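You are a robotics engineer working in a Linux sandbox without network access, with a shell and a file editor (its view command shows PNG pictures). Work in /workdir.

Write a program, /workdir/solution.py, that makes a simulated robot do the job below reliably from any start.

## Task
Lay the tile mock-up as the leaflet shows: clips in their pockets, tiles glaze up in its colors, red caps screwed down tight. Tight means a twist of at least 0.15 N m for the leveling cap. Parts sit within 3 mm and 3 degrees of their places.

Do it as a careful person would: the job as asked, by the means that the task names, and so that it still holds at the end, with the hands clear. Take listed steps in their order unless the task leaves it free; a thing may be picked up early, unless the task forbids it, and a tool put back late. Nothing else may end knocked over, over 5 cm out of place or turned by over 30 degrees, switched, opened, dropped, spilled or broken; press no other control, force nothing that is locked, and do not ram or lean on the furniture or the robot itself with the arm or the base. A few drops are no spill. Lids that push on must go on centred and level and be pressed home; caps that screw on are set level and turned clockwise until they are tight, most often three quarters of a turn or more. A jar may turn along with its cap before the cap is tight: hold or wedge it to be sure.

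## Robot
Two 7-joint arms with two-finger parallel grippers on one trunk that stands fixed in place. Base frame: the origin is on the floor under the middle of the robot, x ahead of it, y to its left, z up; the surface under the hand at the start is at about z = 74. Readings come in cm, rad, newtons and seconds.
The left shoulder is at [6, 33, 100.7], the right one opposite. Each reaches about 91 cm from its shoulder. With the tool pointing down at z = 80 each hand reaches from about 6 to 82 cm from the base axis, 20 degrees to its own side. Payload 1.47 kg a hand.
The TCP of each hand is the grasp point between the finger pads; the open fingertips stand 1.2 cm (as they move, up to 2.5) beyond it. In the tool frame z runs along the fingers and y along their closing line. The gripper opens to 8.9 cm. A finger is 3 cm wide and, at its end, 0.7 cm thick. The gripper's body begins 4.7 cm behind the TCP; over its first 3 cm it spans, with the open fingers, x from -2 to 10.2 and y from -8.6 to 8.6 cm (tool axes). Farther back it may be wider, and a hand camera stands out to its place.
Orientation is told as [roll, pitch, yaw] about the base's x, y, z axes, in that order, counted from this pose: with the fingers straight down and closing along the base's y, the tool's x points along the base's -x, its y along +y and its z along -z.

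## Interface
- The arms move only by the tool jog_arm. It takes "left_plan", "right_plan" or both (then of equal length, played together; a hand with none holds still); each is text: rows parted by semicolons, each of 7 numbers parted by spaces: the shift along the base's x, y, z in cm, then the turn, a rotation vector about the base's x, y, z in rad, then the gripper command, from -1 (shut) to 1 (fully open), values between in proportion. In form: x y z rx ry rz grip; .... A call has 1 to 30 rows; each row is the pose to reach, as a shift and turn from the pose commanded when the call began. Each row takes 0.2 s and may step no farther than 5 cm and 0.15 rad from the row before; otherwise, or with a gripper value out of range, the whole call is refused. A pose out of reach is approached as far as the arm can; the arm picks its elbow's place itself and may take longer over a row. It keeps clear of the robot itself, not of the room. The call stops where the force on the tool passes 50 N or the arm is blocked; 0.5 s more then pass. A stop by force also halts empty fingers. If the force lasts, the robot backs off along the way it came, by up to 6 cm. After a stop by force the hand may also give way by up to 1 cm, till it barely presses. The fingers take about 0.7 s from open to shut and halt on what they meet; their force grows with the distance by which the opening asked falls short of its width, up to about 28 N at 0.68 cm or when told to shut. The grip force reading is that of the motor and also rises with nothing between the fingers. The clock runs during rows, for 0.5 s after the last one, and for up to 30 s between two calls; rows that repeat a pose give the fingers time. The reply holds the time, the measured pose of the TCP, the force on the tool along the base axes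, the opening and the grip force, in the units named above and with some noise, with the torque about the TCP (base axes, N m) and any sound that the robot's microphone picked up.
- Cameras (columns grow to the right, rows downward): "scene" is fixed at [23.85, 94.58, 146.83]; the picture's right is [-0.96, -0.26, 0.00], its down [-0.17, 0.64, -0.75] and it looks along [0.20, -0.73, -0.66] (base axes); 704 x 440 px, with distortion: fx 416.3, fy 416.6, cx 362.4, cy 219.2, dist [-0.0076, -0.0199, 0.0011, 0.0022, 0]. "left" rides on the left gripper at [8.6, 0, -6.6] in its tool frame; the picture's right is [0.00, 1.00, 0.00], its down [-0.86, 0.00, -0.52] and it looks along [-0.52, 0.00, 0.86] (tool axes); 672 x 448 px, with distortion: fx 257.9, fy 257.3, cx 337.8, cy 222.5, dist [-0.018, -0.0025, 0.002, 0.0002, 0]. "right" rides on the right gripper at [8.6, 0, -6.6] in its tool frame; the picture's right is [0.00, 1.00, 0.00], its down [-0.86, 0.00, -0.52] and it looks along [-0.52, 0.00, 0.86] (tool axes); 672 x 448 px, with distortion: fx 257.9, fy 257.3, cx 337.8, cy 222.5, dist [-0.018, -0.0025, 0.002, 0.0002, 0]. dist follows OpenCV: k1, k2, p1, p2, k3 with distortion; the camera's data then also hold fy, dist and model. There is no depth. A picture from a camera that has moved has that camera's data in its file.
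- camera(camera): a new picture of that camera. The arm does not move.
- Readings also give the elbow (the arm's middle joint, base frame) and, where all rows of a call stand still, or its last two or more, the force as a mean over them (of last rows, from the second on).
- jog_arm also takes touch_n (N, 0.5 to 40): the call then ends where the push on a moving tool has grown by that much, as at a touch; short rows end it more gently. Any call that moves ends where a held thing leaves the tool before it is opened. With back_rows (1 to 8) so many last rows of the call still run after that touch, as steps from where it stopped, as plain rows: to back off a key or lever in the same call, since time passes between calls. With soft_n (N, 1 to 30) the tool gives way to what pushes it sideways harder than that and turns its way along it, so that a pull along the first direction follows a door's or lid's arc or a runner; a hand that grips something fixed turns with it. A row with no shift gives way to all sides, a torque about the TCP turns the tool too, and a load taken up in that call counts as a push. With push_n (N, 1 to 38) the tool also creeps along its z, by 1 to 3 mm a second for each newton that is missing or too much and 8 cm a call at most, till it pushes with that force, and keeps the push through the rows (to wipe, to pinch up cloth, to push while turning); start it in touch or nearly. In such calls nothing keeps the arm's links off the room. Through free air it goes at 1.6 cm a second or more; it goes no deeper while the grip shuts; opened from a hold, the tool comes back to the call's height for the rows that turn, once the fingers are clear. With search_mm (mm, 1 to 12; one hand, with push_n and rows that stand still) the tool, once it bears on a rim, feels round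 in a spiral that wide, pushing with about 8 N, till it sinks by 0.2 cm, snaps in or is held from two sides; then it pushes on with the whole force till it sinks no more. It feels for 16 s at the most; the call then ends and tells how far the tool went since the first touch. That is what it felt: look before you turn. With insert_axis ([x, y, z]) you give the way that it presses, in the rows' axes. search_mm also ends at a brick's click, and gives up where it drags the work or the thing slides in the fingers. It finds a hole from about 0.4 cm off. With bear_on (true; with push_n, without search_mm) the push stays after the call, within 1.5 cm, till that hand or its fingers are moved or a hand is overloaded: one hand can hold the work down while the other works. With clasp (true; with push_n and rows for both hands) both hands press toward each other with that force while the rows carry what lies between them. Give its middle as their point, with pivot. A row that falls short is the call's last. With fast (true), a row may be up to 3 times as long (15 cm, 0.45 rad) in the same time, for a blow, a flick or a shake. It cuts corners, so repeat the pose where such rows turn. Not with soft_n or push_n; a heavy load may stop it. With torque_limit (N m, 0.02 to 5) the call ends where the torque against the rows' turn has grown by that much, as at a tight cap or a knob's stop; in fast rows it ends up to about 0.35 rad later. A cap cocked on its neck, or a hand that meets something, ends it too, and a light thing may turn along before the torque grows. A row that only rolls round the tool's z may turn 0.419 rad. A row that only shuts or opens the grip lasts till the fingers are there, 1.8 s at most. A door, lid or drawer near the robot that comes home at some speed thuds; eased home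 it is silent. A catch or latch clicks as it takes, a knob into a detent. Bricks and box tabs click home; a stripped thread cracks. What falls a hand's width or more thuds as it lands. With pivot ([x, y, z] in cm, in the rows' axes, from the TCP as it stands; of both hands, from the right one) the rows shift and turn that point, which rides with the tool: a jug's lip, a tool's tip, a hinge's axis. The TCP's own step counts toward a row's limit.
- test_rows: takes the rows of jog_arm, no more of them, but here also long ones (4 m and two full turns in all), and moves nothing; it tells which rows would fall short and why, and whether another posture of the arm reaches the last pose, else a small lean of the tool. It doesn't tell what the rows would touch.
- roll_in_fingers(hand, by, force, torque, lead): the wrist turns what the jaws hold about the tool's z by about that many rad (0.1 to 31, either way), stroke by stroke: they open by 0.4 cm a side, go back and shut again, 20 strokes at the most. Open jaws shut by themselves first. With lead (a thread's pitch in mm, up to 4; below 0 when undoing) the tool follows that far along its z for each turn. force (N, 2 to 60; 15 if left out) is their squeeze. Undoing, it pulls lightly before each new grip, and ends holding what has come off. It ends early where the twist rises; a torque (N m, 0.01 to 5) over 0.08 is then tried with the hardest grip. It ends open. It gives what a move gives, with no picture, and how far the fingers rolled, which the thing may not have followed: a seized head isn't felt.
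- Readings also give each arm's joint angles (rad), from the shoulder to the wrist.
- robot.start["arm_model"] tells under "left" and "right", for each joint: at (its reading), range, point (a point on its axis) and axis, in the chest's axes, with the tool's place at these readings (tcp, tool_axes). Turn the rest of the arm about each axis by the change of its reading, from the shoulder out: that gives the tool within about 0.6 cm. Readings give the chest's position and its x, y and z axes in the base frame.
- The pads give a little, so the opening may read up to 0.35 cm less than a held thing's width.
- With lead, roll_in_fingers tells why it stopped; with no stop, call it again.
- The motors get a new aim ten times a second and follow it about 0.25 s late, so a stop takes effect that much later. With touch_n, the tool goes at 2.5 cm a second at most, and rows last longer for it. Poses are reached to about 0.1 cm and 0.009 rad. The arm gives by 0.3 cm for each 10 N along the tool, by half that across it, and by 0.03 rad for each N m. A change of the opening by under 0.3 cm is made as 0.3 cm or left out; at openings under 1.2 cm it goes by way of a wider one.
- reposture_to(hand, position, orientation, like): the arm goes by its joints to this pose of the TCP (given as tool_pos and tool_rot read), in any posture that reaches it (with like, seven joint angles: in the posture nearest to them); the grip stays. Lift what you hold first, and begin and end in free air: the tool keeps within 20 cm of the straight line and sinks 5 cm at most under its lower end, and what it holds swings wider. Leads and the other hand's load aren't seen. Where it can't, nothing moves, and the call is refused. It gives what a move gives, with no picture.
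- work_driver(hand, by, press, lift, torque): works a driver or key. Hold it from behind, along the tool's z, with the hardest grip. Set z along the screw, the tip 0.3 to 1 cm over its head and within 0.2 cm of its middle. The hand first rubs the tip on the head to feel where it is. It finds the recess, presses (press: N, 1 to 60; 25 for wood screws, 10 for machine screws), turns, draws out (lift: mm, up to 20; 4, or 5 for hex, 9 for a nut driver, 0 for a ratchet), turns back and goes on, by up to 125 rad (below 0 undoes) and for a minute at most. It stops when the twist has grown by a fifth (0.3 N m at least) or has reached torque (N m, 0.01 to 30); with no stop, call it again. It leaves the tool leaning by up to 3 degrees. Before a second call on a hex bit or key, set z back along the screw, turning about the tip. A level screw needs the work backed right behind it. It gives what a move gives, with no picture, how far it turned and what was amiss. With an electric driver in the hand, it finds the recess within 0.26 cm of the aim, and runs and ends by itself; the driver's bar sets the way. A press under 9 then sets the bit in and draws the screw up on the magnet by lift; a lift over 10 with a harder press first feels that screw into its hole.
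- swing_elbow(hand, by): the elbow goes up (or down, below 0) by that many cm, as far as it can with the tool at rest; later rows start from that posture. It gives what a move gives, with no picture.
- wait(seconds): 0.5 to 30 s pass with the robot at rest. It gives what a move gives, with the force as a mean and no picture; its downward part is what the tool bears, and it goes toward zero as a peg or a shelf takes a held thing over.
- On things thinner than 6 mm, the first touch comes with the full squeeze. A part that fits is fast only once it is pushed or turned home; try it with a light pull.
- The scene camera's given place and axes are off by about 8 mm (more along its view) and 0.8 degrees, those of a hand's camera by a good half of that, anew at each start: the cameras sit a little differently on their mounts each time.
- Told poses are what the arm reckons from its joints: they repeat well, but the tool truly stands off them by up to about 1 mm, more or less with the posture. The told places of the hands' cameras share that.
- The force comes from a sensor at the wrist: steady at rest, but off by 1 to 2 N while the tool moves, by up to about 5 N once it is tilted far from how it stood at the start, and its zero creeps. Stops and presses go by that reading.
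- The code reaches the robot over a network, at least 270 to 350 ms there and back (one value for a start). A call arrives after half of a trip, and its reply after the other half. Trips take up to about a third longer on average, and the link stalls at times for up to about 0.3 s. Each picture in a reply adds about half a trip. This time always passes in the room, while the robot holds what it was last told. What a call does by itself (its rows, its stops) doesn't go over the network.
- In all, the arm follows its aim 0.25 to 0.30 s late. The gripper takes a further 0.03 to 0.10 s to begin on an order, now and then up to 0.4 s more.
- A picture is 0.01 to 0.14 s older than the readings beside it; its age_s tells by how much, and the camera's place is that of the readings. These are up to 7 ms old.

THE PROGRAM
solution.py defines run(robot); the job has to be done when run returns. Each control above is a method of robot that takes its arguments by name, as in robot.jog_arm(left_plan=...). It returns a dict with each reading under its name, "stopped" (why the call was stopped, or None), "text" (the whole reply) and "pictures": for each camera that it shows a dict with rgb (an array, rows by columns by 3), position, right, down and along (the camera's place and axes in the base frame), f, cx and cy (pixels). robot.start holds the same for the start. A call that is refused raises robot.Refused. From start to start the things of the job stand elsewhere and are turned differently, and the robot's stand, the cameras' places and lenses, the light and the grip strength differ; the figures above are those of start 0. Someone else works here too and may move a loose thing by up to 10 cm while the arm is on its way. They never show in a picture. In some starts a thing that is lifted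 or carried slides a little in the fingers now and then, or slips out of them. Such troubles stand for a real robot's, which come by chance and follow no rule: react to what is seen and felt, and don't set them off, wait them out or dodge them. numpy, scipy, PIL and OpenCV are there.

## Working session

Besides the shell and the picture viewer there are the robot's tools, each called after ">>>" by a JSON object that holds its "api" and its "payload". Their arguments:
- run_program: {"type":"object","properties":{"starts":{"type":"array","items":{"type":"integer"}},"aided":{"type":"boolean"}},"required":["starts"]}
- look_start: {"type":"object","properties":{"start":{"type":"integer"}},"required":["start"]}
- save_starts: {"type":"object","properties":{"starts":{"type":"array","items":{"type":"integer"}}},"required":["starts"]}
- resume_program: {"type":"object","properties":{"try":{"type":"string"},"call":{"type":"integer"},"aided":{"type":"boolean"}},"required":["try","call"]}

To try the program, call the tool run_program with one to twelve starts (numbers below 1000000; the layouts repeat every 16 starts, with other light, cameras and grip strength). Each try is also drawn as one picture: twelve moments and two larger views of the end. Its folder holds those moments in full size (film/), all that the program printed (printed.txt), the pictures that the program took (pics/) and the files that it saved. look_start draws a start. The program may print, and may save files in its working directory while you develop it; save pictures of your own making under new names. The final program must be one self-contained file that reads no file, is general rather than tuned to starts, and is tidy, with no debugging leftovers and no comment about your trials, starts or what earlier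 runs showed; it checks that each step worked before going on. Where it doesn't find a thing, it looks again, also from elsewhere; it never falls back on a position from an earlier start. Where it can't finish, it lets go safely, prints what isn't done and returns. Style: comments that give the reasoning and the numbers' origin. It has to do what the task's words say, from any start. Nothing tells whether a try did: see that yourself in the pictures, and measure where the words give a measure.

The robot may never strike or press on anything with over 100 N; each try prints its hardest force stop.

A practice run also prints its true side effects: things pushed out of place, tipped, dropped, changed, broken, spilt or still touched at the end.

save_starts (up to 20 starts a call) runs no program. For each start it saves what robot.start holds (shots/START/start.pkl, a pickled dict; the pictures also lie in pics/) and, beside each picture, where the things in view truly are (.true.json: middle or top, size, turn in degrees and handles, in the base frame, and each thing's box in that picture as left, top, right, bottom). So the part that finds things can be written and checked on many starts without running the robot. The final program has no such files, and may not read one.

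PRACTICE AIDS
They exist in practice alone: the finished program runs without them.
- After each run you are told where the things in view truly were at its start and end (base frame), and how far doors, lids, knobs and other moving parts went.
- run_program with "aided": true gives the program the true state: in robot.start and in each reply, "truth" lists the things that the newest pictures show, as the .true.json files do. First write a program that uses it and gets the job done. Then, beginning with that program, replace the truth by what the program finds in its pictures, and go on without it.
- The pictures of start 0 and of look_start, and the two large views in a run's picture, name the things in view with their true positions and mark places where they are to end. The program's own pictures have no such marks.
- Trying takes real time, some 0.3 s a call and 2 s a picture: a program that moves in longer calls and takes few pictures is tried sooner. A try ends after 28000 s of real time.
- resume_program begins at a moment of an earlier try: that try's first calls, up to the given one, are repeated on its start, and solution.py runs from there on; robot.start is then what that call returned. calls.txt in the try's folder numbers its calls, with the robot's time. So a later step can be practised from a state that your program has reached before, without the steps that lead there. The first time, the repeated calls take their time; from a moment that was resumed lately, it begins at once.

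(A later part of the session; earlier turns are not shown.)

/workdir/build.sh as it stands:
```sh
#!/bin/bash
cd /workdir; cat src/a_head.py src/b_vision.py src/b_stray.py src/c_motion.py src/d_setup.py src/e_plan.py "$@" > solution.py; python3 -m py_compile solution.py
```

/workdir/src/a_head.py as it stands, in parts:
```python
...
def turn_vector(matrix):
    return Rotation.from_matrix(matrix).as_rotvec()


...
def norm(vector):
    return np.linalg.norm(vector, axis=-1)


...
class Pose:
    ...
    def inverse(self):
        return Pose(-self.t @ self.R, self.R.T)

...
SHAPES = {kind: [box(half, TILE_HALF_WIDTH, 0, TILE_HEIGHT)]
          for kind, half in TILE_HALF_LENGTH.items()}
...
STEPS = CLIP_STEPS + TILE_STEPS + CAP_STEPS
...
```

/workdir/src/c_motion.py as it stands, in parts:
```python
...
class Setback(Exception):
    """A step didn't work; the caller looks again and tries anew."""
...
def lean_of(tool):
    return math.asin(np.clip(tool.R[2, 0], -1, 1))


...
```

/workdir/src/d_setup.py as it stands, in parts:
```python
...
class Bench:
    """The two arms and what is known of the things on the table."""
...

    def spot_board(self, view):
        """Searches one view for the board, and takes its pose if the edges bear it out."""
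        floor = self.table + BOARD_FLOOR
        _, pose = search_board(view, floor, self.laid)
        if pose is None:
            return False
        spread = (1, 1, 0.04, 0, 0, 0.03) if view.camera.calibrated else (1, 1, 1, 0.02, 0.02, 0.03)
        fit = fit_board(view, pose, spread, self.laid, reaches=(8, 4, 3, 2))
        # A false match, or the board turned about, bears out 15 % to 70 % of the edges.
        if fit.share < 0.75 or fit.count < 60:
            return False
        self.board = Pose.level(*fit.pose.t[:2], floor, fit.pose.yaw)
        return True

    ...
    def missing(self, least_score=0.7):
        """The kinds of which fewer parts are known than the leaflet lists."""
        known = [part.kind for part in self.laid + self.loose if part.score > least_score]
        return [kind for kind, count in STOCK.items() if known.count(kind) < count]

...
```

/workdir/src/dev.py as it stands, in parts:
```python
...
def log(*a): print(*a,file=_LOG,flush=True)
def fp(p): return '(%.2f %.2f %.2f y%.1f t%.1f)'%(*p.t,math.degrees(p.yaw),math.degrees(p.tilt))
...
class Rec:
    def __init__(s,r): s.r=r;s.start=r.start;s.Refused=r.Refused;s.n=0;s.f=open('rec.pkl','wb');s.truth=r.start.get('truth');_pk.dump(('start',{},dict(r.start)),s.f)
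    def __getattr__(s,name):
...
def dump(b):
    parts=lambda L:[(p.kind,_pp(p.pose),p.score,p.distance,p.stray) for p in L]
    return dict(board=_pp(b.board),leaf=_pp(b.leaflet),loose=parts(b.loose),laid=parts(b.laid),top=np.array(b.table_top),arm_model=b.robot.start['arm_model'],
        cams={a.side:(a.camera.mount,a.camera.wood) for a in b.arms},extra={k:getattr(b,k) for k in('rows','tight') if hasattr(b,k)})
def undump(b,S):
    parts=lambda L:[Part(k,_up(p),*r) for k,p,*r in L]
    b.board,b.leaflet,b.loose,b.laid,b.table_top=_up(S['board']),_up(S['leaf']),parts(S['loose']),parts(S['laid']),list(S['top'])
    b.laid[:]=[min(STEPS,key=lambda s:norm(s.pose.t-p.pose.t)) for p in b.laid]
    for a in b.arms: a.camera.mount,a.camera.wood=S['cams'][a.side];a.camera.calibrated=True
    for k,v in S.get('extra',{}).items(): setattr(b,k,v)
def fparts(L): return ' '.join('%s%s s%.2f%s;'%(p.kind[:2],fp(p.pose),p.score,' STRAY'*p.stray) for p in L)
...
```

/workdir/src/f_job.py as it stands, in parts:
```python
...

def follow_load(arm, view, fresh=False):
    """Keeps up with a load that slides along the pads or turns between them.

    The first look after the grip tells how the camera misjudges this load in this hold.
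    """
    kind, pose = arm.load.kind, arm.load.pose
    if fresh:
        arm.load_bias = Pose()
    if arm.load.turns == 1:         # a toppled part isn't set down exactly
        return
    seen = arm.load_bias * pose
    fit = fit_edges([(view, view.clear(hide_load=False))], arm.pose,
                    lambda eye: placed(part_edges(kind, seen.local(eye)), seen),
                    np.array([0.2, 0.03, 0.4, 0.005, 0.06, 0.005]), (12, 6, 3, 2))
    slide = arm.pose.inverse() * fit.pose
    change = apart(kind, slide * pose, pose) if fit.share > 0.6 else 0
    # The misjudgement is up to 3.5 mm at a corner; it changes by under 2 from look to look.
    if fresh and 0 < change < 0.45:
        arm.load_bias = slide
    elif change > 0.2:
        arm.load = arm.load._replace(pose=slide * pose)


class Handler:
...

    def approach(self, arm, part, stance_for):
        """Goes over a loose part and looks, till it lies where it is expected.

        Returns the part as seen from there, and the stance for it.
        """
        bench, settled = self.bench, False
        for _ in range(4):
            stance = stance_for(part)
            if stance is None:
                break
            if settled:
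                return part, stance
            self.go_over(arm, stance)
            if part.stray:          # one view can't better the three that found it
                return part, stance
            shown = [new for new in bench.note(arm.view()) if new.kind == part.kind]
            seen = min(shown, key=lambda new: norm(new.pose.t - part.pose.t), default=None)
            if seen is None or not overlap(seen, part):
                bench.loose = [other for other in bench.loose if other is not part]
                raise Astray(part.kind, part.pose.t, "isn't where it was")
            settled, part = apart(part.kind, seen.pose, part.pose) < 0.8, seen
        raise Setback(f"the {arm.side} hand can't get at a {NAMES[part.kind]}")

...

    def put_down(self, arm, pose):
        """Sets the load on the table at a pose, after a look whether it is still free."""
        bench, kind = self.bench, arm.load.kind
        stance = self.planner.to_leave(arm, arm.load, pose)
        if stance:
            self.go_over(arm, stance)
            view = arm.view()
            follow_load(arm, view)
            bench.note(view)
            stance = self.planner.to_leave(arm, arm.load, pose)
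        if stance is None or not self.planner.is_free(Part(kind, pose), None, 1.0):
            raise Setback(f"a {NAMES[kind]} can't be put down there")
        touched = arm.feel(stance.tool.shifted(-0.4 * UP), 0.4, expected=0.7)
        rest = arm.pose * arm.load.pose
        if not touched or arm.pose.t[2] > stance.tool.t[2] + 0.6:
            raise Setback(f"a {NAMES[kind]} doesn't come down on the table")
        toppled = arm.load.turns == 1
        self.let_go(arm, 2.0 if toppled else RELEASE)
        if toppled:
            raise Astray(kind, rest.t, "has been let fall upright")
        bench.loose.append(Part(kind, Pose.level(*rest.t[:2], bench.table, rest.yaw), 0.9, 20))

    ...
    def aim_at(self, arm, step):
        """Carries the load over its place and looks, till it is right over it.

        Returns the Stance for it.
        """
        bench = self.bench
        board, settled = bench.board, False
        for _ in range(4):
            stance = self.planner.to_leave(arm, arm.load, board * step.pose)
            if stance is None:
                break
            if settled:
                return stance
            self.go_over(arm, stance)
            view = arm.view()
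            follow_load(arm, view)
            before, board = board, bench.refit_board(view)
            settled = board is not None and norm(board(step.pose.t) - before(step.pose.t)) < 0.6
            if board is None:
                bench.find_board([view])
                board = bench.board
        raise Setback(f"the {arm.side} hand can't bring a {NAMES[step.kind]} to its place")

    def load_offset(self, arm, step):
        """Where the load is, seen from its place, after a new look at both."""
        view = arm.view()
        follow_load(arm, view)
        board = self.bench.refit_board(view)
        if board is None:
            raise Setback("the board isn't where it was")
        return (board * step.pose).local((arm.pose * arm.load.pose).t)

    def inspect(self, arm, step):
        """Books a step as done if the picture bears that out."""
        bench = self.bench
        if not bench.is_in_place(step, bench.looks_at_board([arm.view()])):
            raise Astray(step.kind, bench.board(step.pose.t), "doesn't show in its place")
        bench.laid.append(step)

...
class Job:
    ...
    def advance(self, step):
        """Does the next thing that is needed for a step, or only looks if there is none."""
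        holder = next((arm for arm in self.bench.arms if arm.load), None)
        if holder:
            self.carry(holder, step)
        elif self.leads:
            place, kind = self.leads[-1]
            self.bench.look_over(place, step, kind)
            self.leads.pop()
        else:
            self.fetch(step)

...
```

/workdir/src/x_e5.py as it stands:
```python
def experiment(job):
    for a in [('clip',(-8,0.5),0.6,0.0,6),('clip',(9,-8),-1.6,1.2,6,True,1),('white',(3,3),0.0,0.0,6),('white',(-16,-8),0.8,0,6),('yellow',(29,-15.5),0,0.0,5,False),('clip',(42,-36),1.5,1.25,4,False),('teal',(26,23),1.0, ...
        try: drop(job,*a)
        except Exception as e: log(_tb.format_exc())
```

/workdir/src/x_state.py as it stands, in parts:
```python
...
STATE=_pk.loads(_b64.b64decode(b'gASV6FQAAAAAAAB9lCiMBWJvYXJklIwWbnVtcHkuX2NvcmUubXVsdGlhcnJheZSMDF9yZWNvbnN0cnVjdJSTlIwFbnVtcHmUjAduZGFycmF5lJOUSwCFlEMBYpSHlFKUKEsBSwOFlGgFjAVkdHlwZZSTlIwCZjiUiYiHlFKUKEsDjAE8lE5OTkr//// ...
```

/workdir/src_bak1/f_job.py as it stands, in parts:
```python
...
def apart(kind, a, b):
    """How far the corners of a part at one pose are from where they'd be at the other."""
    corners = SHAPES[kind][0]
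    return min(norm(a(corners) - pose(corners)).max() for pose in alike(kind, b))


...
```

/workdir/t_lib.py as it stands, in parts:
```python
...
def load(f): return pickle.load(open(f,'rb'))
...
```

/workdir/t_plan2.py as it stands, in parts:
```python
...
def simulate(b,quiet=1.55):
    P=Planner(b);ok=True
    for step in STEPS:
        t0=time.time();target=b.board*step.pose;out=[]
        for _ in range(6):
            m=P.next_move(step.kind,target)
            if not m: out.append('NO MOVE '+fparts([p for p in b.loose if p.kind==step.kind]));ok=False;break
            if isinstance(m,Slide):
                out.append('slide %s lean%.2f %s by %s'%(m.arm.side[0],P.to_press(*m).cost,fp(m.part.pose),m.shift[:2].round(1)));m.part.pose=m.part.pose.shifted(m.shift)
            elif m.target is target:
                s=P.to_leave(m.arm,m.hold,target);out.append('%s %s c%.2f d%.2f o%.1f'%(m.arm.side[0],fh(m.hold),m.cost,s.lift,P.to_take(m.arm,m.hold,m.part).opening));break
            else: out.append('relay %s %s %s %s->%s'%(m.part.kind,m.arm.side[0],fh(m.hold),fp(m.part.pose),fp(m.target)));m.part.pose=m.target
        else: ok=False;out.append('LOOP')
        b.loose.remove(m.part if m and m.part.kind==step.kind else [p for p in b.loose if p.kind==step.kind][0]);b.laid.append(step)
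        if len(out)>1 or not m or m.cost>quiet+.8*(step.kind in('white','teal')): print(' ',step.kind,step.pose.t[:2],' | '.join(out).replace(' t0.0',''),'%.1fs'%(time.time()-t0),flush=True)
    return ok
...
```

```bash
cd /workdir; cat > src/x_job.py <<'EOF'

def _wrap(cls,name,after=None,before=None):
    f=getattr(cls,name)
    def g(*a,**k):
        if before: before(*a,**k)
        r=f(*a,**k)
        if after: after(r,*a,**k)
        return r
    setattr(cls,name,g)
def _rel(a,b):
    d=a.inverse()*b;return '%s r%s'%(d.t.round(2),np.degrees(turn_vector(d.R)).round(1))
def _fh(h):
    t=h.pose.inverse();return '%s w%.1f lean%.2f c%.2f'%(h.kind,h.width,lean_of(t),h.cost)
import sys as _sys
_fe=fit_edges
def fit_edges(sights,guess,edges_from,spread,reaches=(6,3,2)):
    f=_fe(sights,guess,edges_from,spread,reaches)
    a,b=_sys._getframe(1),_sys._getframe(2)
    s='sh%.2f n%d/%d'%(f.share,f.count,f.in_view)
    if a.f_code.co_name=='follow_load':
        arm=a.f_locals['arm'];sl=arm.pose.inverse()*f.pose
        log('   load',arm.load.kind,'fresh'*a.f_locals['fresh'],_rel(arm.pose,f.pose),'ch%.2f'%apart(arm.load.kind,sl*arm.load.pose,arm.load.pose),s,_true(arm))
    elif b.f_code.co_name=='refit_board': log('   board',fp(f.pose),_rel(guess,f.pose),s)
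    elif b.f_code.co_name=='spot_board': log('   SPOT',fp(f.pose),s)
    elif b.f_code.co_name=='is_in_place':
        st=b.f_locals['step'];log('   place',STEPS.index(st),st.kind,_rel(guess,f.pose),'ap%.2f'%apart(st.kind,f.pose,guess),s)
    return f
def _true(arm):
    T=[t for t in arm.robot.truth or [] if 'board' not in t['name']]
    if not T: return ''
    p=arm.pose*arm.load.pose;c=p((0,0,max(q[:,2].max() for q in SHAPES[arm.load.kind])/2));t=min(T,key=lambda t:norm(t['centre']-c))
    return 'TRUE %s tilt%s'%(((t['centre']-c)@arm.pose.R).round(2),t.get('tilt'))
_si=Setback.__init__
def _sinit(s,*a): Exception.__init__(s,*a);log('SETBACK',type(s).__name__,*a,'in',' '.join(f.name for f in _tb.extract_stack()[-7:-1] if f.name not in('g','__init__','attempt','advance')))
Setback.__init__=_sinit
def _fm(m):
    if m is None: return 'None'
    if isinstance(m,Slide): return 'SLIDE %s %s spot%s shift%s'%(m.arm.side,fparts([m.part]),m.spot.round(1),m.shift.round(1))
    return 'CARRY c%.2f %s %s %s -> %s'%(m.cost,m.arm.side,_fh(m.hold),fparts([m.part]),fp(m.target))
_wrap(Planner,'next_move',after=lambda r,*a:log('MOVE',_fm(r)))
_wrap(Handler,'approach',after=lambda r,*a:log('   seen',fparts([r[0]]),'op%.1f lift%.2f c%.2f'%(r[1].opening,r[1].lift,r[1].cost)))
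_wrap(Handler,'aim_at',after=lambda r,*a:log('   aimed lift%.2f'%r.lift))
_wrap(Handler,'put_down',before=lambda s,arm,pose:log('PUT',fp(pose)))
_wrap(Handler,'load_offset',after=lambda r,*a:log('   offset',r.round(2)))
_wrap(Bench,'look_over',before=lambda s,place,step=None,kind=None:log('LOOKOVER',place.round(1),kind),after=lambda r,s,*a,**k:log('   laid',[STEPS.index(p) for p in s.laid],'loose',fparts(s.loose)))
_wrap(Bench,'hunt',after=lambda r,s,kind,*a:log('HUNT',kind,r and fparts(s.loose[-1:])))
_wrap(Bench,'set_up',after=lambda r,s:log('SETUP',fp(s.board),fparts(s.loose),s.missing()))
_SEEN=[None]
def _adv(job,step):
    b=job.bench
    if step is not _SEEN[0] and step is not None:
        _SEEN[0]=step
        log('STEP',STEPS.index(step),step.kind,step.pose.t,'call',b.robot.n,'cpu %.0f'%_time.process_time());_pk.dump(dump(b),open('state%d.pkl'%STEPS.index(step),'wb'))
_wrap(Job,'advance',before=_adv)
_run=run
def run(robot):
    if 'arm_model' not in robot.start:
        robot.start=dict(robot.start,arm_model=STATE['arm_model'])
        Bench.set_up=lambda b:(undump(b,STATE),globals().get('experiment',lambda j:0)(_sys._getframe(1).f_locals['self']))
    robot=Rec(robot)
    try: _run(robot)
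    except Exception as e: log(_tb.format_exc());print('CRASH',e)
    log('END call',robot.n,'cpu %.0f'%_time.process_time())
EOF
./build.sh src/f_job.py src/dev.py src/x_job.py; cat t_plan2.py; cat t_lib.py; ls runs | tail -8
```

```text
from t_map import *
def fh(h):
    t=h.pose.inverse();return 'w%.1f lean%.2f sh%.1f'%(h.width,lean_of(t),t.t[0] if h.width!=7.25 else t.t[1])
def simulate(b,quiet=1.55):
    P=Planner(b);ok=True
    for step in STEPS:
        t0=time.time();target=b.board*step.pose;out=[]
        for _ in range(6):
            m=P.next_move(step.kind,target)
            if not m: out.append('NO MOVE '+fparts([p for p in b.loose if p.kind==step.kind]));ok=False;break
            if isinstance(m,Slide):
                out.append('slide %s lean%.2f %s by %s'%(m.arm.side[0],P.to_press(*m).cost,fp(m.part.pose),m.shift[:2].round(1)));m.part.pose=m.part.pose.shifted(m.shift)
            elif m.target is target:
                s=P.to_leave(m.arm,m.hold,target);out.append('%s %s c%.2f d%.2f o%.1f'%(m.arm.side[0],fh(m.hold),m.cost,s.lift,P.to_take(m.arm,m.hold,m.part).opening));break
            else: out.append('relay %s %s %s %s->%s'%(m.part.kind,m.arm.side[0],fh(m.hold),fp(m.part.pose),fp(m.target)));m.part.pose=m.target
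        else: ok=False;out.append('LOOP')
        b.loose.remove(m.part if m and m.part.kind==step.kind else [p for p in b.loose if p.kind==step.kind][0]);b.laid.append(step)
        if len(out)>1 or not m or m.cost>quiet+.8*(step.kind in('white','teal')): print(' ',step.kind,step.pose.t[:2],' | '.join(out).replace(' t0.0',''),'%.1fs'%(time.time()-t0),flush=True)
    return ok
if __name__=='__main__':
  for i in map(int,sys.argv[1:]):
    b=make(i);b.loose=[p for p in b.loose if p.score>.6];print('==',i);simulate(b)
import pickle,json,time,sys,glob
exec(open('src/a_head.py').read()+open('src/b_vision.py').read()+open('src/b_stray.py').read()+open('src/c_motion.py').read())
def load(f): return pickle.load(open(f,'rb'))
def stream(f):
    F=open(f,'rb');o=[]
    while True:
        try:o.append(pickle.load(F))
        except EOFError: return o
def toolpose(p,o): return Pose(p,Rotation.from_euler('xyz',o).as_matrix()@np.diag([-1.,1,-1]))
def fp(p): return '(%.2f %.2f %.2f y%.1f t%.1f)'%(*p.t,math.degrees(p.yaw),math.degrees(min(p.tilt,math.pi-p.tilt)))
def cams(st):
    C={}
    for s,(m,w) in st['cams'].items():
        C[s]=Camera();C[s].mount=m;C[s].wood=w;C[s].calibrated=True
    return C
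def view_at(S,n,C):
    side=S[n][1]['camera'];k=n
    while side+'_tool_pos' not in S[k][2]: k-=1
    r=S[k][2]
    return View(S[n][2]['pictures'][side],C[side],toolpose(r[side+'_tool_pos'],r[side+'_tool_rot']),r[side+'_width'])
def truth(i):
    T={}
    for c in('scene','left','right'):
        for t in json.load(open(f'shots/{i}/pics/000_{c}.true.json'))['things']:
            T[(t['name'],tuple(t['centre']))]=t
    return list(T.values())
def draw(view,parts,scale=2,col=(255,0,255)):
    im=cv2.resize(np.uint8(view.rgb),None,fx=scale,fy=scale,interpolation=cv2.INTER_CUBIC)
    for p in parts:
        e=placed(part_edges(p.kind,p.pose.local(view.pose.t)),p.pose)
        for q in view.project(e.points): cv2.circle(im,tuple(np.int32(np.round(((q+.5)*scale-.5)*4))),3,col,-1,shift=2)
    return im
def save(im,f='v/a.png'): cv2.imwrite(f,im[...,::-1])
exec(open('src/d_setup.py').read()+open('src/e_plan.py').read()+open('src/f_job.py').read()+open('src/dev.py').read().replace("open('log.txt','w')","sys.stdout"))
def bench_at(run,step,S=None):
    S=S or stream(f'runs/{run}/rec.pkl');st=load(f'runs/{run}/state{step}.pkl')
    class R: start=dict(S[0][2],arm_model=st['arm_model'])
    b=Bench(R);undump(b,st);return S,b,{a.side:a.camera for a in b.arms}
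_RUNS={}
def ctx(run):
    if run not in _RUNS: _RUNS[run]=stream(f'runs/{run}/rec.pkl'),load(f'runs/{run}/ctx.pkl')
    return _RUNS[run]
def at(run,n):
    """bench, arm and view at picture n"""
    S,C=ctx(run);c=C[n];am=S[0][2].get('arm_model') or load('runs/018_start0/state0.pkl')['arm_model']
    class R: start=dict(S[0][2],arm_model=am)
    b=Bench(R);undump(b,dict(c,top=c.get('top',[])));arm=next(a for a in b.arms if a.side==c['side'])
    k=n
    while arm.side+'_tool_pos' not in S[k][2]: k-=1
    for a in b.arms: a.read(S[k][2]);a.aim=a.pose
    arm.camera_offsets=offsets(run,arm.side)[:]
    if c['load']: arm.load=Hold(**dict(dict(turns=2,**{}),**dict(c['load'],pose=_up(c['load']['pose']))))
    return b,arm,arm.view(S[n][2])
def dots(im,px,col,scale=2,r=5):
    for q in px: cv2.circle(im,tuple(np.int32(np.round(((q+.5)*scale-.5)*4))),r,col,-1,shift=2)
def big(view,scale=2): return cv2.resize(np.uint8(view.rgb),None,fx=scale,fy=scale,interpolation=cv2.INTER_CUBIC)
def show_edges(view,e,clear,scale=2):
    im=big(view,scale);px,ac,iv,fo=trace(view,e,clear,2);p=view.project(e.points);ok=fo&(abs(((px-p)*ac).sum(1))<1)
    dots(im,p[ok],(0,255,0),scale);dots(im,p[iv&fo&~ok],(255,128,0),scale);dots(im,p[iv&~fo],(255,0,255),scale);return im

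import functools
@functools.cache
def offsets(run,side):
    S,C=ctx(run);return [Pose(*c['tool']).inverse()*told_pose(S[n][2]['pictures'][side]) for n,c in C.items() if c['side']==side]
def board_pic(b,v,spread=BOARD_SPREAD):
    global fit_edges
    G={};fe=fit_edges
    def cap(view,guess,edges_from,*a):
        G['e']=edges_from;return fe(view,guess,edges_from,*a)
    fit_edges=cap;f=fit_board(v,b.board,spread,b.laid);fit_edges=fe
    print(f.share,f.count,fp(f.pose));return show_edges(v,placed(G['e'](f.pose.local(v.pose.t)),f.pose),v.clear())
018_start2
018_start5
018_start7
019_start7
020_start7
021_start5
022_start7
023_start0
```

>>> {"api": "run_program", "payload": {"starts": [1], "aided": true}}

```text
start 1: the program ran to its end; ended at 1129 s after 429 calls; force stops 0; side effects: none; picture: runs/024_start1/film.png
truly, at the start (base frame, cm): mock-up board middle [52.4, 15.0, 74.9], turned -90.0 degrees; half tile middle [60.6, -20.5, 74.5], turned -167.0 degrees; wall tile middle [76.7, 61.3, 74.5], turned 132.0 degrees; half tile middle [71.2, 22.1, 74.5], turned -100.0 degrees; wall tile middle [70.0, 35.3, 74.5], turned -93.0 degrees; wall tile middle [42.8, 49.5, 74.5], turned 37.0 degrees; half tile middle [72.3, 10.4, 74.5], turned 23.0 degrees; wall tile middle [45.7, 38.7, 74.5], turned 1.0 degrees; half tile middle [57.8, -10.8, 74.5], turned -80.0 degrees; wall tile middle [67.5, 48.4, 74.5], turned 4.0 degrees; wall tile middle [47.7, 65.5, 74.5], turned -139.0 degrees; leveling clip middle [37.3, -18.2, 75.9], turned 86.0 degrees; leveling clip middle [86.7, -19.1, 75.9], turned -77.0 degrees; leveling clip middle [50.2, -6.4, 75.9], turned -87.0 degrees; leveling clip middle [77.3, -18.9, 75.9], turned -122.0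 degrees; leveling cap middle [52.8, -34.6, 75.3], turned 27.0 degrees
truly, at the end (base frame, cm): mock-up board middle [52.4, 15.0, 74.9], turned -90.0 degrees; half tile middle [50.3, 3.4, 75.9], turned -91.0 degrees; wall tile middle [44.7, 7.2, 75.9], turned -90.0 degrees; half tile middle [50.2, 26.6, 75.9], turned -89.0 degrees; wall tile middle [55.7, 22.7, 75.9], turned 90.0 degrees; wall tile middle [44.8, 22.7, 75.9], turned -89.0 degrees; half tile middle [61.3, 3.4, 75.9], turned 91.0 degrees; wall tile middle [55.7, 7.2, 75.9], turned -90.0 degrees; half tile middle [61.3, 26.6, 75.9], turned -90.0 degrees; wall tile middle [50.2, 15.0, 75.9], turned -89.0 degrees; wall tile middle [61.3, 15.0, 75.9], turned 91.0 degrees; leveling clip middle [58.5, 3.4, 77.0], turned 88.0 degrees; leveling clip middle [47.5, 11.1, 77.0], turned 88.0 degrees; leveling clip middle [58.5, 18.9, 77.0], turned -91.0 degrees; leveling clip middle [47.5, 26.6, 77.0], turned -92.0 degrees; leveling cap middle [47.5, 11.1, 77.7], turned 123.0 degrees
The mock-up is laid: 4 clips, 10 tiles, 4 caps tight.
```

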